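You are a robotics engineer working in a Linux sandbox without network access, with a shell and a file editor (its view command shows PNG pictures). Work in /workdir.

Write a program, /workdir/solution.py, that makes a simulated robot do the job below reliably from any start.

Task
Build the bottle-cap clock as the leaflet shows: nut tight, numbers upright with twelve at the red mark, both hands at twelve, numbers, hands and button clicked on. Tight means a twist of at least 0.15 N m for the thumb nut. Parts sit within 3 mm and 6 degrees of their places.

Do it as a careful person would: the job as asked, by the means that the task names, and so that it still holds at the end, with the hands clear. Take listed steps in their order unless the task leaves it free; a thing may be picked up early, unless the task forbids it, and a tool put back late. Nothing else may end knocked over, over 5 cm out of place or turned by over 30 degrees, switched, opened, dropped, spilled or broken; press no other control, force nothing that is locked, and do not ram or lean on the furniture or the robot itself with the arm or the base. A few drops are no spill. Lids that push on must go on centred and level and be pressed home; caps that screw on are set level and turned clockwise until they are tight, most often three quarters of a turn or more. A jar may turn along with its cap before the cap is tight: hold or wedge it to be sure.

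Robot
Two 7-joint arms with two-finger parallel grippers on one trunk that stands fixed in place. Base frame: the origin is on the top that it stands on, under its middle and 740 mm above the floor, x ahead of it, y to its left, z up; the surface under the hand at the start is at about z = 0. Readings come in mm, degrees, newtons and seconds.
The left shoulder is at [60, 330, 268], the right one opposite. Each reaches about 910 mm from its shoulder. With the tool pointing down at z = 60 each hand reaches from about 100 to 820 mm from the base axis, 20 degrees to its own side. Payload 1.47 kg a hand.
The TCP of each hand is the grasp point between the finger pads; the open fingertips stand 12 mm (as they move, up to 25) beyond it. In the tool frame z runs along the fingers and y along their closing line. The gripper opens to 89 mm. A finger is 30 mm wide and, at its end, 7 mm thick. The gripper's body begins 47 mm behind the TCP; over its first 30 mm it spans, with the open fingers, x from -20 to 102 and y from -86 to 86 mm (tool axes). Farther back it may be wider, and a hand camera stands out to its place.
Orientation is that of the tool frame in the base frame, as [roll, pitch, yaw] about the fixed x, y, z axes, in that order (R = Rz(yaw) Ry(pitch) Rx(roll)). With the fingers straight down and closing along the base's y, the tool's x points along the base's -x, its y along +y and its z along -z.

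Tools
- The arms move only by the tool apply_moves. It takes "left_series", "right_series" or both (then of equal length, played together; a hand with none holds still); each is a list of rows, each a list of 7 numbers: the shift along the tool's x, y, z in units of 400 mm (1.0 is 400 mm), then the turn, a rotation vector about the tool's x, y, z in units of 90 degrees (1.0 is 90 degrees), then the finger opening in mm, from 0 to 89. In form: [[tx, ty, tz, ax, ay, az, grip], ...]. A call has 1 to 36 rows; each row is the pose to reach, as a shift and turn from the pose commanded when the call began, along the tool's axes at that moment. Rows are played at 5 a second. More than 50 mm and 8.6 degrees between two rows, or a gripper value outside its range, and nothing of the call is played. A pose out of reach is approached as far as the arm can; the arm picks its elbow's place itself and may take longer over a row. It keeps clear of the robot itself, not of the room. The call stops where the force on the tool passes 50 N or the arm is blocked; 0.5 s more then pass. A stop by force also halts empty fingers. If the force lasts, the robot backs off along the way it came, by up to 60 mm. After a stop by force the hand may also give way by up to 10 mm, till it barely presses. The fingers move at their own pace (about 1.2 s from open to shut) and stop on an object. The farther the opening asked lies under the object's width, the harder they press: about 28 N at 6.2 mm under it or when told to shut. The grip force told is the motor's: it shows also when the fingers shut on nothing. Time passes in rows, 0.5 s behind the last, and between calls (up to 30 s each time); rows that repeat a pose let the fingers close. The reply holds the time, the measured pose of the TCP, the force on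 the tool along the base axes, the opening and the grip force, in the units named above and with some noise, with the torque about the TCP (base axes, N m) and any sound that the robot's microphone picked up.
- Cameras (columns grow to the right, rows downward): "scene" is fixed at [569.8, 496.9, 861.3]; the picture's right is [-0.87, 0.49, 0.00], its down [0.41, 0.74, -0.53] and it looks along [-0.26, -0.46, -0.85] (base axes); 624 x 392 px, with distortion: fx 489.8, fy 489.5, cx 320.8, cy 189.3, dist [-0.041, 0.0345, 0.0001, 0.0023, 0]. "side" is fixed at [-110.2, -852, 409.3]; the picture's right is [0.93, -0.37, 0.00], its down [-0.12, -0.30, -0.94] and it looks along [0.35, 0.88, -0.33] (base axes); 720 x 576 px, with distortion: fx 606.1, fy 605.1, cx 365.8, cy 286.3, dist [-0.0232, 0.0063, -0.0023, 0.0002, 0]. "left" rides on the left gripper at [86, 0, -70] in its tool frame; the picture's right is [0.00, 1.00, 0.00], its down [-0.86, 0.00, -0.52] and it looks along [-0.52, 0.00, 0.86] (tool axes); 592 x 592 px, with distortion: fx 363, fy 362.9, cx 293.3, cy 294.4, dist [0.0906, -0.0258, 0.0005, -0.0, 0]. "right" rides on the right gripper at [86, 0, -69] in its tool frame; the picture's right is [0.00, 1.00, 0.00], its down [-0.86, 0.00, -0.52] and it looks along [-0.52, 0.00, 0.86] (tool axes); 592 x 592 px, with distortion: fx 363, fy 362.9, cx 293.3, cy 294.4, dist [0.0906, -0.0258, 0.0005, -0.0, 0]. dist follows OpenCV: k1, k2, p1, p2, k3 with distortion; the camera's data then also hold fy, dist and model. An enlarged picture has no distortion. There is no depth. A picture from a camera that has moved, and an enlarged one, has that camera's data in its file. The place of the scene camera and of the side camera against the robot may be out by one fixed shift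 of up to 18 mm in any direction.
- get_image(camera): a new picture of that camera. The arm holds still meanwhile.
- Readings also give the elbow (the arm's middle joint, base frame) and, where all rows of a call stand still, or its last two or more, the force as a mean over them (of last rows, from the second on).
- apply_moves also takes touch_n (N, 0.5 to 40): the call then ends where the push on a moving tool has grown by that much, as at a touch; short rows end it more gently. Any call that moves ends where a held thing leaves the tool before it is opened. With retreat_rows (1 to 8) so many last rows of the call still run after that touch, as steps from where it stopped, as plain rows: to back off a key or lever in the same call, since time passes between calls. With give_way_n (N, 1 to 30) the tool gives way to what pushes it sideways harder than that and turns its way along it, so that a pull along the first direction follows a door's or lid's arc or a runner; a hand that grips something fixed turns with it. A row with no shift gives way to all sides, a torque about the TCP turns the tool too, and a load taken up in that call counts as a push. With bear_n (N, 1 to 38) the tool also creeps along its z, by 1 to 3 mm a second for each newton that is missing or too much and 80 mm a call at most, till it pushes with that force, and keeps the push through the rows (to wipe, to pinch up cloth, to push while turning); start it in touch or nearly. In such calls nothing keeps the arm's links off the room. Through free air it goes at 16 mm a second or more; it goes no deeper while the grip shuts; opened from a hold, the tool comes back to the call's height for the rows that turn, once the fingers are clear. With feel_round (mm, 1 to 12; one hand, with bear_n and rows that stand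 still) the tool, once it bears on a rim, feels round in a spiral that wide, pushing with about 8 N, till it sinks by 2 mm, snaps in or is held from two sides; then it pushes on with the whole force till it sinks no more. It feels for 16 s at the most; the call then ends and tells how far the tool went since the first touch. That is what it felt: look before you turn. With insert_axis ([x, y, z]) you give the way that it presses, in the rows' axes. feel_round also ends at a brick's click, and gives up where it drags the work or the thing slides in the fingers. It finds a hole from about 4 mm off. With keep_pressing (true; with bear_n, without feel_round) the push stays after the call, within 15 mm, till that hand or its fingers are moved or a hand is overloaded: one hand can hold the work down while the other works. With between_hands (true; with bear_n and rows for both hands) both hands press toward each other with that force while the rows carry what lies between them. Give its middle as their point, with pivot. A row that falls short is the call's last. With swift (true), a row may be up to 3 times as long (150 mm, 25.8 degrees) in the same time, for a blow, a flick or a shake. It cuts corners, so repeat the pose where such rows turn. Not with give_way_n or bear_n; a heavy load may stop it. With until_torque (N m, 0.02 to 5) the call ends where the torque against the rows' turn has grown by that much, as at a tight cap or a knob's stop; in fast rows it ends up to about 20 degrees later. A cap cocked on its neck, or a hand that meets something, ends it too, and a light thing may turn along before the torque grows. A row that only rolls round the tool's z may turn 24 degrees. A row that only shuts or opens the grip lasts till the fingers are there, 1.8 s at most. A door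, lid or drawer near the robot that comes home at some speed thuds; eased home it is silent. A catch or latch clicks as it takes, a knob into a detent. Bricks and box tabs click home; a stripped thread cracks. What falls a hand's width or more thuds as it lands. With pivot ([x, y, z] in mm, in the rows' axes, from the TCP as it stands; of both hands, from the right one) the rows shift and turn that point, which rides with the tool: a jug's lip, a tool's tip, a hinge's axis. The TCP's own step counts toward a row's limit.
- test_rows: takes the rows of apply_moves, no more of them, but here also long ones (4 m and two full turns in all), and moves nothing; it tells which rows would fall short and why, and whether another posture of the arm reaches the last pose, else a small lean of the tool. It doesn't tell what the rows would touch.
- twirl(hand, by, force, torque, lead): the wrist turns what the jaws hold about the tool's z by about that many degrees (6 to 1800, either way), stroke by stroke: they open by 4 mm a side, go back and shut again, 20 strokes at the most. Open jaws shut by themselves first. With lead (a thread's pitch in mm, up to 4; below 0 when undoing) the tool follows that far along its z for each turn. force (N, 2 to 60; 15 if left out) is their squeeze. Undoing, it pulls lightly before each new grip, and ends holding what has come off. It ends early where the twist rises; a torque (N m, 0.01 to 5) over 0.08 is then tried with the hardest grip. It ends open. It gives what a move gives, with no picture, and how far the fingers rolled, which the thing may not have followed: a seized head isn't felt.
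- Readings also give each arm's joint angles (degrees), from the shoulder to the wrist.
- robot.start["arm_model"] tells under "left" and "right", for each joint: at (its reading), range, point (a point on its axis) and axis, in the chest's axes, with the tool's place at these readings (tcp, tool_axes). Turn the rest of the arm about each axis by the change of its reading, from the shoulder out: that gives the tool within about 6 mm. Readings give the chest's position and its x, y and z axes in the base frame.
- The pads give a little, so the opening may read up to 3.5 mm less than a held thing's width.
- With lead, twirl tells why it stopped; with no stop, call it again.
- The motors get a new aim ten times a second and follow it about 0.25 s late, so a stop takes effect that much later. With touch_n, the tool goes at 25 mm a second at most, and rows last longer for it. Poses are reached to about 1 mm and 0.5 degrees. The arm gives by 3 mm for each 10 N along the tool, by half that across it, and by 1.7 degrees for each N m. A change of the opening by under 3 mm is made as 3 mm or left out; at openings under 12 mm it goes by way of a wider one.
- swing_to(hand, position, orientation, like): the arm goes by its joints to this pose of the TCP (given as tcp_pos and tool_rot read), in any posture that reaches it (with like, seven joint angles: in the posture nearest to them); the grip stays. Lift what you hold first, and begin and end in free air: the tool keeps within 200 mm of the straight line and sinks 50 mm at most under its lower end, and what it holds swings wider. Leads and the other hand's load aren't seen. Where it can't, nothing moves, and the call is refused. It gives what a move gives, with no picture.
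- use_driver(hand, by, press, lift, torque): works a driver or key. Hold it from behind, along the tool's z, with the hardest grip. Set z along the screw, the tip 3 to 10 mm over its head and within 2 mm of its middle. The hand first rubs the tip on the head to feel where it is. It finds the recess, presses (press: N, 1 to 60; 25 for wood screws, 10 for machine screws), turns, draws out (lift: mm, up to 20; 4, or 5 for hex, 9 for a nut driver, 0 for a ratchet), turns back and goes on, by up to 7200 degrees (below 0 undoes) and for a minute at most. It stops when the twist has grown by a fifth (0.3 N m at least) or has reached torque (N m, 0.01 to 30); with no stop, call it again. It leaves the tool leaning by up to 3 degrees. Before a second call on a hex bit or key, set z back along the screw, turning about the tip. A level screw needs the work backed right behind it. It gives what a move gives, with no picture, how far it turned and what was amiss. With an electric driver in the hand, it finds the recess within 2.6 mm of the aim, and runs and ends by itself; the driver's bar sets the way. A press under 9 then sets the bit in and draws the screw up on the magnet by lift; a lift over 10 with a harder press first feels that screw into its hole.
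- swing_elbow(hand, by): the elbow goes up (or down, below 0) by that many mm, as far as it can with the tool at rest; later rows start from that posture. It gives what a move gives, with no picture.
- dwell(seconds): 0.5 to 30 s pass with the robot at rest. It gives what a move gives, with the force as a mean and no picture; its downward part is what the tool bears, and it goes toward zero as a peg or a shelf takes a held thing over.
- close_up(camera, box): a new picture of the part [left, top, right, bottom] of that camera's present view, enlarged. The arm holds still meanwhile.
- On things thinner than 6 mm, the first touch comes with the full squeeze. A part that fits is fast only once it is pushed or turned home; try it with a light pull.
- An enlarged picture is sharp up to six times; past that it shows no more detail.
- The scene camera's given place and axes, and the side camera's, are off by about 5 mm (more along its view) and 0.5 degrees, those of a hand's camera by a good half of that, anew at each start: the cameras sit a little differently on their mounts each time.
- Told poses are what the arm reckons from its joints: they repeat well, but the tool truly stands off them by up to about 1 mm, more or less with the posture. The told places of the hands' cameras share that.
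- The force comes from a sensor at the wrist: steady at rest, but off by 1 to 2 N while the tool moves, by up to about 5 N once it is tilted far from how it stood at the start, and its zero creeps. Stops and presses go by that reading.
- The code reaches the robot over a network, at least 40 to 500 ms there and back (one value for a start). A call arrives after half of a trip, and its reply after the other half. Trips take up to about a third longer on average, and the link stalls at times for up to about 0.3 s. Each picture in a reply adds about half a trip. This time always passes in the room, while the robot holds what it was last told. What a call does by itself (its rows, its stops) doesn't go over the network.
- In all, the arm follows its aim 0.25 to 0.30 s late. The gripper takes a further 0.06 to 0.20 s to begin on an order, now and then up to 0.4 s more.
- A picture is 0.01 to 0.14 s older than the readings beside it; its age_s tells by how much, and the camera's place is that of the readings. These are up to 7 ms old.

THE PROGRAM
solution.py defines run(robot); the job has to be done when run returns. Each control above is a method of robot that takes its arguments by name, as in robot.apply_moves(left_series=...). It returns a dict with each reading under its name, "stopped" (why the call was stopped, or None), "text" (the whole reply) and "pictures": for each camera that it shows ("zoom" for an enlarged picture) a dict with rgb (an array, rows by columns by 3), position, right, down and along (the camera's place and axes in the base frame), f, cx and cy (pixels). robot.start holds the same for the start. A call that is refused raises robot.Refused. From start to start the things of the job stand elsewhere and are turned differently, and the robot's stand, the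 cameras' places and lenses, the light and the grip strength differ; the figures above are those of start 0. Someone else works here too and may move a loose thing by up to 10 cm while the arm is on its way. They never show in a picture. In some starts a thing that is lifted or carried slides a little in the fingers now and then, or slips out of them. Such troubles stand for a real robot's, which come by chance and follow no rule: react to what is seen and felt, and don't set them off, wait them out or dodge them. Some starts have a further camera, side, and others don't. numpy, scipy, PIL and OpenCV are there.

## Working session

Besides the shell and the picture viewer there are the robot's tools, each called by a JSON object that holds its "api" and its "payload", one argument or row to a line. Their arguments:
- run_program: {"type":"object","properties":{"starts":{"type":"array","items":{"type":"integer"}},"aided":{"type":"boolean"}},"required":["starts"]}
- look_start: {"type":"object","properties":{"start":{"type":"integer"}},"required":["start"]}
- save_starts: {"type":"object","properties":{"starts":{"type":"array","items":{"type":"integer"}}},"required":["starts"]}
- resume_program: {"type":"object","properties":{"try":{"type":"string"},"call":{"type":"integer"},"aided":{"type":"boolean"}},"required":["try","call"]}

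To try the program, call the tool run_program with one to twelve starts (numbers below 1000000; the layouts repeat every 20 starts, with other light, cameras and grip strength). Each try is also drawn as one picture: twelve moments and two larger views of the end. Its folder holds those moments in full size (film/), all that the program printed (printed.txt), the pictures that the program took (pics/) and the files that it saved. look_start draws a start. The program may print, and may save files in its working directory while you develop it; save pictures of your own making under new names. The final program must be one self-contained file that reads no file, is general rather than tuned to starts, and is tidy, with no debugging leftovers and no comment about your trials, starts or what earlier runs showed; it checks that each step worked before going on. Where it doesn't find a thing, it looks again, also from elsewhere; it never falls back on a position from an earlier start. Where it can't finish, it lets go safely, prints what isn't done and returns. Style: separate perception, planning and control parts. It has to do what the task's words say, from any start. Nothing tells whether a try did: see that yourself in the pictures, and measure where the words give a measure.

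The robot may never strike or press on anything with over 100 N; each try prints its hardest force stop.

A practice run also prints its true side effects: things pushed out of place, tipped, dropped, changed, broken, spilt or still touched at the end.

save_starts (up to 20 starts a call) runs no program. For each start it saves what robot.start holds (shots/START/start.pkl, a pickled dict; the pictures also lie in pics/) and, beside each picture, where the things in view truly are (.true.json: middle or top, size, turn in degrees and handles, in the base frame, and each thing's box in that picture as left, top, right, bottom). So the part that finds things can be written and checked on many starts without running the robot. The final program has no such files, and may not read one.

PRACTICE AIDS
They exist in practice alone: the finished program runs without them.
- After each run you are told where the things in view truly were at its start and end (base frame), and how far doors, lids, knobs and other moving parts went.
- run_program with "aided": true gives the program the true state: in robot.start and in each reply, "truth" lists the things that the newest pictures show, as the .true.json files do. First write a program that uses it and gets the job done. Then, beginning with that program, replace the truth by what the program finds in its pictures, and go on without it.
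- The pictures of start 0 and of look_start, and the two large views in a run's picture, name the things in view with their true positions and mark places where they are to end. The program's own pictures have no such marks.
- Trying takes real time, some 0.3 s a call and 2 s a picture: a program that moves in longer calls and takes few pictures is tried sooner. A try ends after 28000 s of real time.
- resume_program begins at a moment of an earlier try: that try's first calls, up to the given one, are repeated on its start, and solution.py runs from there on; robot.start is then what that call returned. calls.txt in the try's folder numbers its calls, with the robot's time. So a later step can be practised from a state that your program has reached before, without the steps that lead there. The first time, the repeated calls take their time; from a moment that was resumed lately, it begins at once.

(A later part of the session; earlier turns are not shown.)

```bash
cd /workdir && ls && wc -l src/* && cat dev/opt.json && cat dev/build.sh && cat dev/res.sh
```

```text
__pycache__
dev
pics
runs
shots
solution.py
src
src_v1
src_v2
src_v3
src_v4
src_v5
start0
tmp
   232 src/p0_geometry.py
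   279 src/p1_kit.py
   261 src/p2_vision.py
   359 src/p3_finding.py
   509 src/p4_planning.py
   209 src/p5_control.py
   326 src/p6_looking.py
   254 src/p7_handling.py
   245 src/p8_job.py
  2674 total
{"resume":"/workdir/runs/040_start82/state04.pkl","stop":5,"sync":"right","cases":[[3,19,20,15],[10,19,20,15],[3,16,20,15],[10,16,20,15],[5,19,40,15],[10,16,40,15],[10,22,8,13],[10,17,8,13],[30,22.5,0,0],[30,17,0,0],[15,22,20,11]]}
#!/bin/bash
# build.sh [dev files...]  -> solution.py
cd /workdir; cat src/p*.py "$@" > solution.py; python3 -m py_compile solution.py && wc -l solution.py
#!/bin/bash
# res.sh run step [stop [extra-json]] : prepare a resume; prints the try and call
d=$(ls -d /workdir/runs/$1*); s=$(printf %02d $2)
echo "{\"resume\":\"$d/state$s.pkl\",\"stop\":${3:-99}${4:+,$4}}" > /workdir/dev/opt.json
/workdir/dev/build.sh dev/log.py; basename $d; grep "^STEP $2 " $d/log.txt
```

```bash
cd /workdir && cat src/p0* src/p1* 
```

```text
"""Builds the bottle-cap clock in the order of its leaflet.

The file has five parts: geometry, the shapes of the kit, perception, planning
and control; the job at the end ties them together. Lengths are in mm, angles
in degrees, forces in N. A pose is a 4 x 4 matrix in the base frame. In a
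part's own frame z is up, the origin lies in the middle of its underside and x
points to twelve o'clock.
"""
import functools
import heapq
import itertools
import math
import re
from dataclasses import dataclass, field

import cv2
import numpy as np
from scipy import ndimage
from scipy.spatial import ConvexHull
from scipy.spatial.transform import Rotation


class Trouble(Exception):
    """A step did not work out; the message says what was seen or felt."""


class Missing(Trouble):
    """Trying again would not help."""


# ---------------------------------------------------------------------------
# Geometry
# ---------------------------------------------------------------------------

UP = np.array([0.0, 0.0, 1.0])


def frame(position=(0, 0, 0), rotation=np.eye(3)):
    pose = np.eye(4)
    pose[:3, :3] = rotation
    pose[:3, 3] = position
    return pose


def shift(x=0.0, y=0.0, z=0.0):
    return frame((x, y, z))


def turn(x=0.0, y=0.0, z=0.0):
    """The pose that turns by the rotation vector (x, y, z)."""
    return frame(rotation=cv2.Rodrigues(np.radians([x, y, z], dtype=float))[0])


def motion(six):
    """The pose with the shift six[:3] and the rotation vector six[3:]."""
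    return shift(*six[:3]) @ turn(*six[3:])


def six_of(pose):
    return np.r_[pose[:3, 3], Rotation.from_matrix(pose[:3, :3]).as_rotvec(degrees=True)]


def inverse(pose):
    return frame(-pose[:3, :3].T @ pose[:3, 3], pose[:3, :3].T)


def carry(pose, points):
    return np.asarray(points, float) @ pose[:3, :3].T + pose[:3, 3]


def place_of(pose):
    return pose[:3, 3].copy()


def yaw_of(pose):
    return math.degrees(math.atan2(pose[1, 0], pose[0, 0]))


def tilt_of(pose):
    return math.degrees(math.acos(np.clip(pose[2, 2], -1, 1)))


def level(pose):
    """The upright pose with the same place and heading."""
    return frame(place_of(pose)) @ turn(z=yaw_of(pose))


def wrap(angle, period=360.0):
    return (angle + period / 2) % period - period / 2


def length(vector):
    return float(np.linalg.norm(vector))


def unit(vectors):
    return vectors / np.maximum(np.linalg.norm(vectors, axis=-1, keepdims=True), 1e-9)


def bearing(vector):
    return math.degrees(math.atan2(vector[1], vector[0]))


def heading(angle):
    return np.array([math.cos(math.radians(angle)), math.sin(math.radians(angle)), 0.0])


def gap_between(one, other):
    """Distance and angle between two poses."""
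    six = six_of(inverse(one) @ other)
    return length(six[:3]), length(six[3:])


def axes_from(z_axis, x_hint):
    """The rotation with this z axis whose x axis is nearest to the hint."""
    z_axis = unit(np.asarray(z_axis, float))
    y_axis = np.cross(z_axis, x_hint)
    if length(y_axis) < 1e-6:
        y_axis = np.cross(z_axis, np.roll(z_axis, 1) * (1, -1, 0.5))
    y_axis = unit(y_axis)
    return np.c_[np.cross(y_axis, z_axis), y_axis, z_axis]


def pointing_down(position, yaw, lean=0.0):
    """A tool pose, fingers down, camera toward yaw; a lean lifts the camera's side."""
    return frame(position) @ turn(z=yaw) @ turn(x=180) @ turn(y=lean)


class Solid:
    """A convex body, given by its corners."""

    def __init__(self, corners):
        self.corners = np.asarray(corners, float)
        self.hull = ConvexHull(self.corners)
        self.planes = np.unique(np.round(self.hull.equations, 5), axis=0)
        self.low, self.high = self.corners.min(axis=0), self.corners.max(axis=0)

    def moved(self, pose):
        return Solid(carry(pose, self.corners))

    def distance(self, points):
        """At most the distance of each point from the body; below 0 inside it."""
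        return (points @ self.planes[:, :3].T + self.planes[:, 3]).max(axis=-1)

    def hides(self, points, eye, skin=0.05):
        """Which points are behind or inside the body, seen from the eye."""
        start = points @ self.planes[:, :3].T + self.planes[:, 3] + skin
        slope = (self.planes[:, :3] @ eye + self.planes[:, 3] + skin) - start
        crossing = -start / np.where(np.abs(slope) < 1e-9, 1e-9, slope)
        enters = np.where(slope <= -1e-9, crossing, 0).max(axis=1)
        leaves = np.where(slope > -1e-9, crossing, 1).min(axis=1)
        return np.maximum(enters, 0) < np.minimum(leaves, 1)

    def skin(self, step):
        """Points all over the surface, about step apart."""
        points = []
        for a, b, c in self.corners[self.hull.simplices]:
            count = math.ceil(2 * max(length(b - a), length(c - a), length(c - b)) / step)
            u, v = np.array([(i, j) for i in range(count + 1) for j in range(count + 1 - i)]).T / count
            points.append(a + np.outer(u, b - a) + np.outer(v, c - a))
        points = np.vstack(points)
        points = points[np.argsort(-np.linalg.norm(points - points.mean(axis=0), axis=1))]
        return points[np.unique(np.floor(points / step), axis=0, return_index=True)[1]]

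    def edge_points(self, step):
        """Rows of point, direction and the normals of the two faces that meet there."""
        normals, rows = self.hull.equations[:, :3], []
        for face, others in enumerate(self.hull.neighbors):
            for corner, other in enumerate(others):
                if other > face and normals[face] @ normals[other] < 0.99999:
                    a, b = self.corners[np.delete(self.hull.simplices[face], corner)]
                    rows += line_points(a, b, step, normals[face], normals[other])
        return rows


def line_points(a, b, step, normal, other_normal):
    count = max(1, round(length(b - a) / step))
    return [np.r_[a + (b - a) * (k + 0.5) / count, unit(b - a), normal, other_normal]
            for k in range(count)]


def circle(radius, z=0.0, count=48, centre=(0, 0)):
    angles = np.arange(count) * 2 * math.pi / count
    return np.c_[centre[0] + radius * np.cos(angles), centre[1] + radius * np.sin(angles),
                 np.full(count, float(z))]


def box(x_range, y_range, z_range):
    return Solid(list(itertools.product(x_range, y_range, z_range)))


def turned_body(profile, count=48, centre=(0, 0)):
    """A body of revolution about z, from (radius, z) pairs."""
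    return Solid(np.vstack([circle(radius, z, count, centre) for radius, z in profile]))


def prism(outline, z_range):
    return Solid([(x, y, z) for x, y in outline for z in z_range])


class Shape:
    """What a camera can see of a thing: the edges of its solids and flat marks.

    A mark is a closed outline with the normal of its face; lines are drawn
    as a thin dark stroke rather than as the border between two colours. The
    true edges lie within play of these.
    """

    def __init__(self, solids, marks=(), lines=(), step=1.0, play=0.3):
        self.solids, self.play = list(solids), play
        rows = [row for solid in solids for row in solid.edge_points(step)]
        counts = [len(rows)]
        for group in (marks, lines):
            for outline, normal in group:
                for a, b in zip(outline, np.roll(outline, -1, axis=0)):
                    rows += line_points(a, b, step, normal, normal)
            counts.append(len(rows))
        self.points, self.directions, self.normal_a, self.normal_b = np.hsplit(np.array(rows), 4)
        index = np.arange(len(rows))
        self.sharp = (index >= counts[0]) | (np.sum(self.normal_a * self.normal_b, axis=1) < 0.8)
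        self.stroke = index >= counts[1]

    def visible(self, eye):
        """Indices of the edge points in sight, and which of them are on an outline."""
        sight = unit(eye - self.points)
        facing_a = np.sum(sight * self.normal_a, axis=1)
        facing_b = np.sum(sight * self.normal_b, axis=1)
        outline = (facing_a > 0) != (facing_b > 0)
        index = np.flatnonzero(outline | (self.sharp & (np.minimum(facing_a, facing_b) > 0.15)))
        for solid in self.solids:
            index = index[~solid.hides(self.points[index], eye)]
        return index, outline[index]


# ---------------------------------------------------------------------------
# The shapes of the kit and of the hand
# ---------------------------------------------------------------------------

CRADLE_FLOOR, CRADLE_SEAT = 12.0, 28.0
DIAL_FACE, PEG_TOP, PEG_CIRCLE = 5.0, 14.0, 82.0
RISER_TOP, STRIP_TOP, TRAY_TOP = 35.0, 10.0, 12.0
CAP_TOP, LABEL_RADIUS = 6.7, 10.8

# The outlines of the digits on the caps: right and up in tenths of a mm.
DIGITS = {
    "0": "-1,72 -19,68 -27,63 -34,55 -42,35 -44,2 -41,-26 -32,-45 -27,-51 -17,-56 -6,-59 4,-59 20,-54 28,-48 33,-40 "
         "38,-29 42,-15 43,18 39,39 36,48 30,58 18,68 / -4,52 3,52 11,47 15,39 18,23 18,-11 15,-27 10,-36 1,-40 -8,-38 "
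         "-14,-32 -18,-21 -19,-7 -19,20 -17,39 -13,46 -9,50",
    "1": "-8,69 -39,48 -39,30 -12,47 -9,46 -9,-37 -11,-38 -39,-38 -40,-55 -37,-57 45,-57 44,-38 17,-38 16,-37 16,68",
    "2": "-26,64 -32,59 -39,50 -43,39 -43,34 -20,33 -17,41 -13,47 -7,49 1,49 6,48 12,44 15,37 15,30 8,18 -22,-9 "
         "-38,-27 -45,-39 -45,-56 41,-57 41,-37 -15,-36 -11,-28 24,2 34,14 39,29 39,40 36,51 27,62 12,68 -10,69",
    "3": "-9,69 -20,67 -31,61 -40,51 -45,37 -21,34 -17,44 -13,48 -5,51 5,49 11,44 14,38 14,30 12,25 4,19 -15,16 -15,-2 "
         "3,-3 11,-7 17,-15 16,-27 13,-31 8,-35 -7,-37 -17,-32 -23,-20 -46,-22 -47,-24 -41,-39 -30,-50 -15,-56 5,-57 "
         "16,-55 27,-50 34,-44 39,-36 41,-26 41,-17 39,-8 29,2 14,8 26,13 33,20 38,30 38,41 36,49 32,56 23,64 9,69",
    "4": "5,69 -48,-11 -49,-29 -48,-31 7,-31 9,-33 9,-56 31,-57 33,-31 47,-31 49,-30 49,-13 33,-12 32,-11 32,68 / 8,44 "
         "8,-11 -27,-12 -28,-10",
    "5": "-38,69 -42,0 -19,0 -8,7 5,7 9,5 15,0 18,-7 19,-17 17,-25 14,-30 4,-37 -7,-37 -13,-35 -18,-31 -22,-23 -45,-24 "
         "-43,-35 -39,-42 -33,-48 -19,-55 -9,-57 4,-57 19,-53 27,-49 34,-42 41,-30 43,-19 43,-8 41,3 37,11 32,18 27,22 "
         "16,26 -2,27 -17,21 -16,50 -14,51 36,51 36,68",
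    "6": "0,69 -11,68 -20,64 -28,59 -34,51 -39,41 -43,27 -44,-6 -40,-27 -31,-43 -24,-50 -16,-54 -5,-57 6,-57 15,-55 "
         "24,-51 33,-43 40,-28 41,-9 39,1 35,9 29,16 22,21 11,23 -3,23 -11,19 -19,12 -21,13 -20,27 -17,37 -13,43 -6,49 "
         "-2,51 6,50 12,45 17,38 38,42 33,54 25,63 13,68 / -3,6 4,5 11,1 15,-4 17,-11 17,-21 14,-30 10,-35 3,-38 "
         "-4,-38 -11,-34 -16,-27 -19,-18 -19,-9 -15,-1 -10,4",
    "7": "-43,69 -43,49 18,48 -3,15 -14,-5 -21,-24 -24,-39 -25,-56 -1,-57 3,-29 10,-8 22,17 42,49 42,68",
    "8": "-16,68 -26,64 -32,60 -38,54 -42,44 -42,33 -39,23 -32,15 -22,9 -34,3 -41,-5 -45,-16 -44,-31 -38,-43 -27,-52 "
         "-9,-57 12,-56 23,-53 30,-48 36,-42 41,-33 43,-17 38,-4 31,3 19,9 29,15 37,24 39,33 39,43 33,56 27,62 21,65 "
         "5,69 / -11,-1 -5,1 4,0 10,-2 15,-7 17,-14 17,-25 15,-32 11,-37 3,-40 -5,-40 -13,-37 -17,-33 -20,-25 -20,-12 "
         "-16,-5 / -9,51 4,52 12,46 15,39 15,31 13,24 9,20 3,18 -6,18 -11,20 -15,24 -17,29 -17,41 -15,47",
    "9": "-9,69 -27,63 -34,58 -40,50 -45,33 -43,12 -38,2 -33,-4 -28,-8 -18,-12 -1,-12 8,-8 17,-1 17,-10 15,-23 10,-31 "
         "5,-36 -1,-38 -7,-38 -13,-36 -17,-32 -21,-25 -39,-27 -42,-29 -37,-42 -29,-51 -16,-56 1,-57 9,-55 19,-51 "
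         "27,-44 32,-37 37,-25 40,-12 41,21 36,45 26,59 19,65 11,68 / -5,51 1,50 8,47 14,39 16,31 16,21 13,13 7,7 -1,5 "
         "-8,6 -13,9 -18,16 -20,23 -20,33 -17,43 -11,49",
}


@dataclass
class Patch:
    """Points of a thing, all at one height, that show a paint; with a weight below 0, that don't."""
    paint: str
    z: float
    points: np.ndarray
    weight: float = 1.0


@dataclass(eq=False)
class Thing:
    """Something on the table.

    The pattern is how a large thing looks from above, and the front is what
    tells its four quarter turns apart. Posts stand on it, mostly out of sight.
    """
    name: str
    shape: Shape
    pattern: tuple = ()
    front: tuple = ()
    posts: tuple = ()

    @property
    def corners(self):
        return np.vstack([solid.corners for solid in self.shape.solids])

    @property
    def middle(self):
        return (self.corners.min(axis=0) + self.corners.max(axis=0)) / 2

    @property
    def size(self):
        return float(np.ptp(self.corners, axis=0).max())


@dataclass(eq=False)
class Grip:
    """A way to hold a part.

    Each hold is a frame on the part whose y axis is a line along which the
    fingers can close; they then stand width apart and may touch the part
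    between the two heights of the band. A makeshift grip has a cost. For a
    thin part the fingertips go up to graze mm lower than is clear, or until
    they touch; only their corners get hold of a flat one on a bare top.
    """
    width: float
    band: tuple
    holds: list
    cost: float = 0.0
    graze: float = 0.0
    by_corners: bool = False


@dataclass(eq=False)
class Part(Thing):
    """A thing that the robot handles, by the first of its grips where it can.

    After a turn by period about z it looks the same. The first of its solids,
    as many as painted says, have its paint. Let go at a tilt under topple, it
    falls upright. A cap also has a number and a label.
    """
    paint: str = ""
    grips: tuple = ()
    period: float = 360.0
    painted: int = 1
    topple: float = 35.0
    number: int = 0
    label: Shape = None

    @property
    def width(self):
        return self.grips[0].width

    def turned_over(self, pose):
        """The pose with the part's main body in the same place, but upside down."""
        middle = frame(self.shape.solids[0].corners.mean(axis=0))
        return pose @ middle @ turn(x=180) @ inverse(middle)


def turns(step, first=0.0):
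    return [turn(z=angle) for angle in np.arange(first, 360, step)]


def peg_place(hour):
    return PEG_CIRCLE * heading(-30 * hour)


def area(half_x, half_y, centres=((0, 0),), step=4.0):
    """Points that fill a rectangle about each of the centres."""
    xs, ys = (np.linspace(-half, half, round(2 * half / step) + 1) for half in (half_x, half_y))
    return np.array([(centre[0] + x, centre[1] + y) for centre in centres for x in xs for y in ys])


def border(half_x, half_y):
    """Points in a narrow band just outside a rectangle."""
    points = area(half_x + 12, half_y + 12)
    return points[np.any(np.abs(points) > (half_x + 2, half_y + 2), axis=1)]


def cradle_shape():
    solids = [box((-118, 118), (-118, 118), (0, CRADLE_FLOOR)), box((-34.4, -29.2), (-34.4, 34.4), (12, 16.6))]
    for side in (1, -1):
        solids += [box((-29.2, 34.4), (side * 29.2, side * 34.4), (12, 16.6)),
                   box((29.2, 34.4), (side * 13.3, side * 29.2), (12, 16.6))]
        for end in (1, -1):
            solids += [box((end * 80.3, end * 115.6), (side * 80.3, side * 115.6), (12, CRADLE_SEAT)),
                       box((end * 80.3, end * 115.6), (side * 106.3, side * 115.6), (CRADLE_SEAT, 31.2)),
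                       box((end * 106.3, end * 115.6), (side * 80.3, side * 106.3), (CRADLE_SEAT, 31.2))]
    screws = [(circle(4.05, 12.2, 16, centre), UP) for centre in itertools.product((-55, 55), (-100, 100))]
    return Shape(solids, screws, step=3)


def dial_shape():
    pegs = [turned_body([(12.9, DIAL_FACE), (12.9, 12.4), (11.4, PEG_TOP)], 24, peg[:2]) for peg in PEGS]
    return Shape([box((-105, 105), (-105, 105), (0, DIAL_FACE))] + pegs,
                 marks=[(circle(4.75, DIAL_FACE, 16), UP), (RED_MARK, UP)],
                 lines=[(circle(62.9, DIAL_FACE, 96), UP)], step=4)


def shaft_solids():
    return [turned_body([(4.0, 16), (4.0, 33.5), (3.0, 35)], 24), turned_body([(2.8, 35), (2.8, 44.3), (2.0, 45.3)], 24),
            turned_body([(1.75, 45.3), (1.75, 56.6), (1.0, 58)], 24)]


def bored(solids, radius, height, step=1.0):
    """The shape of solids with a hole along z through them."""
    return Shape(solids, [(circle(radius, height, 24), UP), (circle(radius, 0, 24), -UP)], step=step)


def hand_shape(reach, root, belly, bore):
    blade = [(6.5, root), (0.7 * reach, belly), (reach, 0), (0.7 * reach, -belly), (6.5, -root)]
    return bored([turned_body([(7.5, 0), (7.5, 9)], 24), prism(blade, (0.2, 1.4))], bore, 9)


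def number_outlines(number):
    """The printed number as closed outlines in the cap's frame."""
    scale, middles = (1.004, [(0, 0)]) if number < 10 else (0.79, [(-4.13, 0.15), (3.97, 0.15)])
    outlines = [np.array([pair.split(",") for pair in outline.split()], float) * scale / 10 + middle
                for digit, middle in zip(str(number), middles) for outline in DIGITS[digit].split("/")]
    if number in (6, 9):
        outlines.append(np.array([(-3.5, -8.5), (3.5, -8.5), (3.5, -7.2), (-3.5, -7.2)]))
    return [np.c_[outline[:, 1], -outline[:, 0], np.full(len(outline), CAP_TOP)] for outline in outlines]


def cap_part(number):
    marks = number_outlines(number) + [circle(LABEL_RADIUS, CAP_TOP)]
    return Part(f"cap {number}", Shape([turned_body([(15.7, 0), (13.6, 5.2), (12.4, CAP_TOP)], 24)]),
                paint=("red", "yellow", "teal")[number % 3], grips=[Grip(31.4, (0, 4.5), turns(15), graze=1.0)],
                topple=67, number=number, label=Shape([], [(mark, UP) for mark in marks]))


PEGS = [peg_place(hour) for hour in range(12)]
RED_MARK = np.array([(63.0, 0, DIAL_FACE), (44.1, 9.4, DIAL_FACE), (44.1, -9.4, DIAL_FACE)])
TRAY_PLACES = [np.array([x, y, 23.0]) for x in (-52, 0, 52) for y in (-78, -26, 26, 78)]

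CRADLE = Thing("cradle", cradle_shape(), (
    Patch("wood", 12, area(112, 112)), Patch("wood", 12, border(118, 118), -1),
    Patch("orange", 28, area(12, 12, list(itertools.product((-98, 98), repeat=2))), 0.5),
    Patch("orange", 12, area(12, 12, ((98, 0), (-98, 0), (0, 98), (0, -98))), -0.5)),
    (Patch("orange", 16.6, area(0, 8, [(-31.8, 0)])), Patch("orange", 14, area(0, 8, [(31.8, 0)]), -1)))
STRIP = Thing("strip", Shape([box((-120, 120), (-50, 50), (0, STRIP_TOP))], step=3), (
    Patch("wood", STRIP_TOP, area(116, 46)), Patch("wood", STRIP_TOP, border(120, 50), -1)))
TRAY = Thing("tray", Shape([box((-80, 80), (-104, 104), (0, TRAY_TOP))], step=3), (
    Patch("wood", 30, area(6, 6, TRAY_PLACES), -1), Patch("wood", TRAY_TOP, area(76, 100), 1),
    Patch("wood", TRAY_TOP, border(80, 104), -1)),
    posts=tuple(turned_body([(11, TRAY_TOP), (11, 27), (10, 28)], 24, place[:2]) for place in TRAY_PLACES))
POSTS = Shape([*TRAY.shape.solids, *TRAY.posts], step=1.5)
SHAFT = Shape(shaft_solids())
HANGER = Shape([box((27.8, 51.8), (-9.7, 9.7), (0, 2))], play=0.6)
RISER = turned_body([(100, 0), (100, RISER_TOP)], 16)

DIAL = Part("board", dial_shape(), (
    Patch("pale", DIAL_FACE, area(100, 100)), Patch("pale", DIAL_FACE, border(105, 105), -0.7),
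    Patch("wood", PEG_TOP, area(6, 6, PEGS))),
    (Patch("red", DIAL_FACE, area(4, 4, [(49, 0)])),),
    grips=[Grip(25.8, (DIAL_FACE, 12.4), [frame(peg) @ turn(z=side + bearing(peg)) for peg in PEGS for side in (90, -90)])])
MOVEMENT = Part("movement", Shape([box((-27.8, 27.8), (-27.8, 27.8), (0, 15.8)), *HANGER.solids, *SHAFT.solids],
                                  step=1.5, play=0.6),
                paint="black", grips=[Grip(56, (5.5, 16), turns(90)), Grip(8, (22, 33), turns(15), 2.0)])
WASHER = Part("washer", bored([turned_body([(12, 0), (12, 1.6)])], 4.4, 1.6),
              paint="steel", period=30,
              grips=[Grip(24, (-1, 1.6), turns(15)), Grip(24, (0, 1.6), turns(15), graze=2.5, by_corners=True)])
NUT = Part("nut", bored([turned_body([(11.5, 0), (11.5, 9)], 12)], 4.3, 9),
           paint="yellow", grips=[Grip(22.2, (0, 9), turns(30, 15))], period=30, topple=55)
CAPS = [cap_part(number) for number in (12, 3, 6, 9, 1, 4, 7, 10, 2, 5, 8, 11)]
HOUR_HAND = Part("hour hand", hand_shape(46, 3.05, 6.0, 2.9),
                 paint="black", grips=[Grip(15, (0, 9), turns(15))], painted=2)
MINUTE_HAND = Part("minute hand", hand_shape(64, 3.0, 3.9, 1.85),
                   paint="blue", grips=[Grip(15, (0, 9), turns(15))], painted=2)
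BUTTON = Part("button", Shape([turned_body([(6.5, 0), (6.5, 9), (3.5, 11.5)], 24)], [(circle(1.85, 0, 24), -UP)]),
              paint="red", grips=[Grip(13, (0, 9), turns(15))], period=30)
HANDS = (HOUR_HAND, MINUTE_HAND)


@dataclass
class Seat:
    """Where a part ends, as the height of its underside above that of the cradle or the board.

    It begins to enter mouth mm higher, and can be let go from slack mm higher
    on. The fingers bring it no lower than drop mm above its seat, and with a
    push of so many N at most.
    """
    height: float
    mouth: float
    slack: float
    drop: float = 0.0
    push: float = 3.5


SEATS = {MOVEMENT: Seat(CRADLE_FLOOR, 5, 2.4), DIAL: Seat(CRADLE_SEAT, 42, 2), WASHER: Seat(DIAL_FACE, 37, 14, 4),
         NUT: Seat(6.6, 35.5, 7.5), HOUR_HAND: Seat(18.4, 24, 8.4, push=6), MINUTE_HAND: Seat(28.6, 13.7, 9.7, push=6),
         BUTTON: Seat(38, 4.5, 2.5), **{cap: Seat(9.2, 5, 2.5) for cap in CAPS}}

PAD_HALF_WIDTH = 15.0


def fingertip(opening):
    """How far the fingertips stand beyond the TCP; they swing on links of 55 mm."""
    return math.sqrt(55 ** 2 - (opening / 2 - 9) ** 2) - 29.75


def finger_solids(opening, tip=None):
    tip = fingertip(opening) if tip is None else tip
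    solids = []
    for side in (1, -1):
        sections = [((-16, 16), (0, 7), (0, 42))], [((-9, 9), (3, 13), (9,)), ((-13, 13), (3, 36), (52, 70))]
        for group in sections:
            solids.append(Solid([(x, side * (opening / 2 + y), tip - z)
                                 for section in group for x, y, z in itertools.product(*section)]))
    return solids


def body_solids(opening):
    span = max(55, opening / 2 + 42)
    return [box((-20, 20), (-span, span), (-77, -47)), box((20, 102), (-35, 35), (-100, -47)),
            box((-55, 45), (-52, 52), (-150, -77)), turned_body([(45, -280), (45, -150)], 12)]
```

```bash
cd /workdir && cat src/p2* 
```

```text
# ---------------------------------------------------------------------------
# Perception: pictures, colours and the fitting of shapes to edges
# ---------------------------------------------------------------------------

TABLE_TINT = np.array([-0.23, -0.19])
HOUSING_SLOPE = 0.72  # Below this slope of its rays a camera may see its own gripper.

# For each paint: log(red / green), log(blue / green), brightness and, where it
# matters, the sum of both logs; each as the corners of a trapezoid of membership.
ANY = (-1e4, -1e3, 1e3, 1e4)
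PAINTS = {
    "table": ((-0.6, -0.45, -0.16, -0.08), (-0.7, -0.5, -0.05, 0.05), ANY),
    "wood": ((0.04, 0.10, 0.45, 0.6), (-0.85, -0.7, -0.18, -0.1), ANY),
    "orange": ((0.19, 0.27, 0.5, 0.65), (-0.85, -0.7, -0.3, -0.2), ANY),
    "pale": ((-0.14, -0.08, 0.06, 0.12), (-0.3, -0.22, 0.15, 0.25), (70, 100, 300, 301)),
    "black": ((-0.19, -0.12, 0.14, 0.24), (-0.3, -0.14, 0.2, 0.3), (-2, -1, 80, 110)),
    "steel": ((-0.16, -0.1, 0.05, 0.1), (-0.16, -0.08, 0.3, 0.4), (35, 55, 300, 301)),
    "red": ((0.45, 0.7, 9, 10), (-0.6, -0.4, 0.3, 0.4), ANY),
    "blue": ((-10, -9, -0.15, -0.02), (0.1, 0.3, 9, 10), ANY),
    "yellow": ((-0.14, -0.04, 0.5, 0.7), ANY, ANY, (-10, -9, -0.42, -0.3)),
    "label": ((-0.12, -0.06, 0.07, 0.12), (-0.28, -0.2, 0.2, 0.3)),
    "teal": ((-10, -9, -0.6, -0.42), (-0.5, -0.4, 0.05, 0.15), ANY),
}


def log_tint(rgb):
    logs = np.log(rgb + 4)
    return logs[..., [0, 2]] - logs[..., 1:2]


@dataclass
class Lens:
    """What has been learnt about one hand's camera."""
    offset: np.ndarray = field(default_factory=lambda: np.eye(4))
    cast: np.ndarray = field(default_factory=lambda: np.zeros(2))

    def learn_cast(self, view):
        tint = log_tint(view.smooth)[(view.paint("table") > 0.5) & view.clear]
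        if len(tint) > 5000:
            self.cast = np.median(tint, axis=0) - TABLE_TINT


class View:
    """An undistorted picture of a hand's camera, and the fingers that stand in it."""

    def __init__(self, picture, lens, tool, fingers):
        self.rgb = picture["rgb"].astype(np.float32)
        self.smooth = cv2.GaussianBlur(self.rgb, (0, 0), 1.0)
        self.focal, self.centre = picture["f"], np.array([picture["cx"], picture["cy"]])
        self.told = told_pose(picture)
        self.lens, self.tool, self.fingers = lens, tool, fingers
        self.size = np.array(self.rgb.shape[1::-1])
        self.clear = ~self.cover(fingers, tool, grow=6)
        self.clear[max(0, round(self.centre[1] + HOUSING_SLOPE * self.focal)):] = False
        self._paints = {}

    @property
    def pose(self):
        return self.told @ self.lens.offset

    def pixels_of(self, in_camera):
        return in_camera[..., :2] / np.maximum(in_camera[..., 2:], 1.0) * self.focal + self.centre

    def project(self, points):
        return self.pixels_of(carry(inverse(self.pose), points))

    def rays(self, pixels):
        flat = (np.asarray(pixels, float) - self.centre) / self.focal
        return unit(np.concatenate([flat, np.ones_like(flat[..., :1])], axis=-1)) @ self.pose[:3, :3].T

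    def at_height(self, pixels, z):
        eye, rays = place_of(self.pose), self.rays(pixels)
        return eye + rays * (z - eye[2]) / rays[..., 2:]

    def scale(self, point):
        """Pixels for each mm at this point."""
        return self.focal / max(carry(inverse(self.pose), point)[2], 1.0)

    def contains(self, pixels, border=0):
        return np.all((pixels >= border) & (pixels <= self.size - 1 - border), axis=-1)

    def cover(self, solids, pose=np.eye(4), grow=0):
        """The pixels that these solids take up."""
        mask = np.zeros(self.size[::-1], np.uint8)
        for solid in solids:
            pixels = np.clip(self.project(carry(pose, solid.corners)), -3e4, 3e4)
            outline = cv2.convexHull(np.round(pixels).astype(np.int32))
            cv2.fillConvexPoly(mask, outline, 1)
            if grow:
                cv2.polylines(mask, [outline], True, 1, 2 * int(grow))
        return mask > 0

    def paint(self, name):
        """How well each pixel matches a paint, from 0 to 1; glare washes out both a tint and the camera's cast."""
        if name not in self._paints:
            glare = np.interp(self.smooth[..., :2].min(axis=2, keepdims=True), (235, 250), (0, 1))
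            tint = (log_tint(self.smooth) - self.lens.cast * (1 - glare)) * (1 + 0.9 * glare)
            channels = tint[..., 0], tint[..., 1], self.smooth[..., 1], tint.sum(axis=2)
            fits = [np.interp(channel, corners, (0, 1, 1, 0))
                    for channel, corners in zip(channels, PAINTS[name])]
            member = np.prod(fits, axis=0).astype(np.float32)
            self._paints[name] = self.without_backdrop(member) if name == "steel" else member
        return self._paints[name]

    def slopes(self):
        """How fast the colour changes at each pixel."""
        return np.sqrt(np.square(np.gradient(np.log(self.smooth + 20), axis=(0, 1))).sum(axis=(0, 3)))

    def without_backdrop(self, member):
        """Takes from a paint the wide, even areas that share it, such as the board or a paper."""
        labels = ndimage.label((member > 0.3) & (self.slopes() < 0.035))[0]
        scale = self.scale(self.at_height(self.size / 2, 20))
        backdrop = (labels > 0) & (np.bincount(labels.ravel())[labels] > 700 * scale ** 2)
        member = member * ~ndimage.binary_dilation(backdrop, iterations=2)
        return ndimage.grey_opening(member, max(3, round(2.5 * scale)))


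def told_pose(picture):
    axes = np.c_[picture["right"], picture["down"], picture["along"]]
    return frame(picture["position"], Rotation.from_matrix(axes).as_matrix())


def sample(image, pixels, outside=0.0):
    """Bilinear values of an image at a two-dimensional array of pixels."""
    pixels = np.clip(pixels, -1e4, 1e4).astype(np.float32)
    return cv2.remap(image, pixels[..., 0], pixels[..., 1], cv2.INTER_LINEAR,
                     borderMode=cv2.BORDER_CONSTANT, borderValue=outside)


@dataclass
class Edges:
    """Edge points of a shape in one view, and where the picture has them."""
    view: View
    points: np.ndarray
    normals: np.ndarray
    targets: np.ndarray
    weights: np.ndarray
    scale: float

    def misses(self, to_camera):
        """How far each point lies off its edge, in mm."""
        pixels = self.view.pixels_of(carry(to_camera, self.points))
        return np.sum((pixels - self.targets) * self.normals, axis=1) / self.scale


def edges_in_sight(view, shape, pose, others, outline_only):
    """The shape's edge points that the view can show, with their pixels and outward normals."""
    eye = place_of(view.pose)
    index, outline = shape.visible(carry(inverse(pose), eye))
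    if outline_only:
        index = index[outline]
    for solids, where in ((view.fingers, view.tool), (others, np.eye(4))):
        for solid in solids:
            points = carry(inverse(where) @ pose, shape.points[index])
            index = index[~solid.hides(points, carry(inverse(where), eye), skin=0.0)]
    index = index[view.contains(view.project(carry(pose, shape.points[index])), border=4)]
    points = shape.points[index]
    pixels = view.project(carry(pose, points))
    along = unit(view.project(carry(pose, points + 0.1 * shape.directions[index])) - pixels)
    normals = along[:, ::-1] * (1, -1)
    outside = points + 0.1 * (shape.normal_a[index] + shape.normal_b[index])
    outward = np.sum((view.project(carry(pose, outside)) - pixels) * normals, axis=1)
    return index, pixels, normals * np.where(outward < 0, -1, 1)[:, None]


def match_edges(view, shape, pose, reach, paint=None, others=()):
    """Looks for each edge point within reach (mm) of where the pose puts it.

    With a paint only the outline counts, and only where that paint ends.
    """
    index, pixels, normals = edges_in_sight(view, shape, pose, others, paint is not None)
    scale = view.scale(place_of(pose))
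    if len(index) == 0:
        return Edges(view, np.zeros((0, 3)), normals, pixels, np.zeros(0), scale)
    span = max(reach * scale, 2.5)
    steps = np.arange(-math.ceil(span) - 3, math.ceil(span) + 4)
    across = pixels[:, None] + steps[None, :, None] * normals[:, None]
    along = (normals[:, ::-1] * (1, -1))[:, None]
    colours = np.mean([sample(view.smooth, across + k * along) for k in (-1.5, 0, 1.5)], axis=0)
    sharpness = np.linalg.norm(np.gradient(colours, axis=1), axis=2)
    if paint is None:
        logs = np.log(colours + 20)
        cues = np.dstack([0.5 * logs[..., 1], logs[..., 0] - logs[..., 1], logs[..., 2] - logs[..., 1]])
        strength = np.linalg.norm(np.gradient(cues, axis=1), axis=2) / 0.03
        dip = np.maximum(np.gradient(np.gradient(colours[..., 1], axis=1), axis=1), 0)
        stroke = shape.stroke[index]
        strength[stroke], sharpness[stroke] = dip[stroke] / 3, dip[stroke]
    else:
        member = np.mean([sample(view.paint(paint), across + k * along) for k in (-1.5, 0, 1.5)], axis=0)
        strength = np.maximum(-ndimage.gaussian_filter1d(member, 1.5, axis=1, order=1), 0) / 0.08
    strength *= view.contains(across, border=2)
    peaks = (strength >= np.roll(strength, 1, axis=1)) & (strength >= np.roll(strength, -1, axis=1))
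    merit = np.sqrt(strength) * peaks * np.exp(-(steps / span) ** 2) * (np.abs(steps) <= span)
    best = np.clip(merit.argmax(axis=1), 3, len(steps) - 4)
    rows = np.arange(len(index))
    weights = np.clip(strength[rows, best] - 0.2, 0, 1) * (merit.max(axis=1) > 0)
    near = best[:, None] + np.arange(-2, 3)
    best = near[rows, sharpness[rows[:, None], near].argmax(axis=1)]
    before, peak, after = (sharpness[rows, best + k] for k in (-1, 0, 1))
    fraction = np.clip(0.5 * (after - before) / np.maximum(2 * peak - before - after, 1e-6), -0.5, 0.5)
    targets = pixels + (steps[best] + fraction)[:, None] * normals
    return Edges(view, shape.points[index], normals, targets, weights, scale)


def adjust(matches, to_camera, values, spread, tolerance):
    """Robust least squares of the edge misses; spread is each value's prior, 0 to hold it."""
    free = np.flatnonzero(spread)
    values = values.copy()
    trust = np.concatenate([m.weights * 25 / max(m.weights.sum(), 25) for m in matches]) / 0.1 ** 2

    def misses(trial):
        return np.concatenate([m.misses(to_camera(trial, m.view)) for m in matches])

    for _ in range(4):
        now = misses(values)
        slopes = np.array([(misses(values + 1e-3 * np.eye(len(values))[k]) - now) / 1e-3 for k in free])
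        weighted = slopes * trust / (1 + (now / tolerance) ** 2) ** 2
        prior = 1 / spread[free] ** 2
        values[free] -= np.linalg.solve(weighted @ slopes.T + np.diag(prior),
                                        weighted @ now + prior * values[free])
    return values


def agreement(views, shape, pose, paint=None, others=()):
    """The share of the shape's edges that the views show in their place."""
    found = total = 0
    for view in views:
        edges = match_edges(view, shape, pose, 2 * shape.play, paint, others)
        close = np.abs(edges.misses(inverse(view.pose) @ pose)) < max(shape.play, 1.5 / edges.scale)
        found += np.sum(close & (edges.weights > 0.1))
        total += len(close)
    return found / max(total, 12)


def fit(views, shape, guess, spread, reaches, paint=None, others=(), start=None):
    """The pose near the guess at which the shape's edges meet those of the views."""
    spread = np.array(spread, float)
    values = np.zeros(6) if start is None else six_of(inverse(guess) @ start)
    for reach in reaches:
        matches = [match_edges(view, shape, guess @ motion(values), reach, paint, others) for view in views]
        values = adjust(matches, lambda trial, view: inverse(view.pose) @ guess @ motion(trial),
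                        values, spread, max(0.5 * reach, 1.0 / matches[0].scale))
    return guess @ motion(values)


def calibrate(views, shape, guess, own_poses, others):
    """Fits the views' lens and the pose of a shape that each view shows at its own pose; returns the pose."""
    lens = views[0].lens
    spread = np.array([8, 8, 0, 0.2, 0.2, 3, 4, 4, 4, 0.5, 0.5, 0.5])
    values = np.r_[np.zeros(6), six_of(lens.offset)]

    def to_camera(trial, view):
        return inverse(view.told @ motion(trial[6:])) @ guess @ motion(trial[:6])

    matches = [match_edges(view, shape, pose, 0.6, None, others) for view, pose in zip(views, own_poses)]
    for tolerance in (10, 3, 1, 0.5):
        values = adjust(matches, to_camera, values, spread, tolerance)
    lens.offset = motion(values[6:])
    return guess @ motion(values[:6])
```

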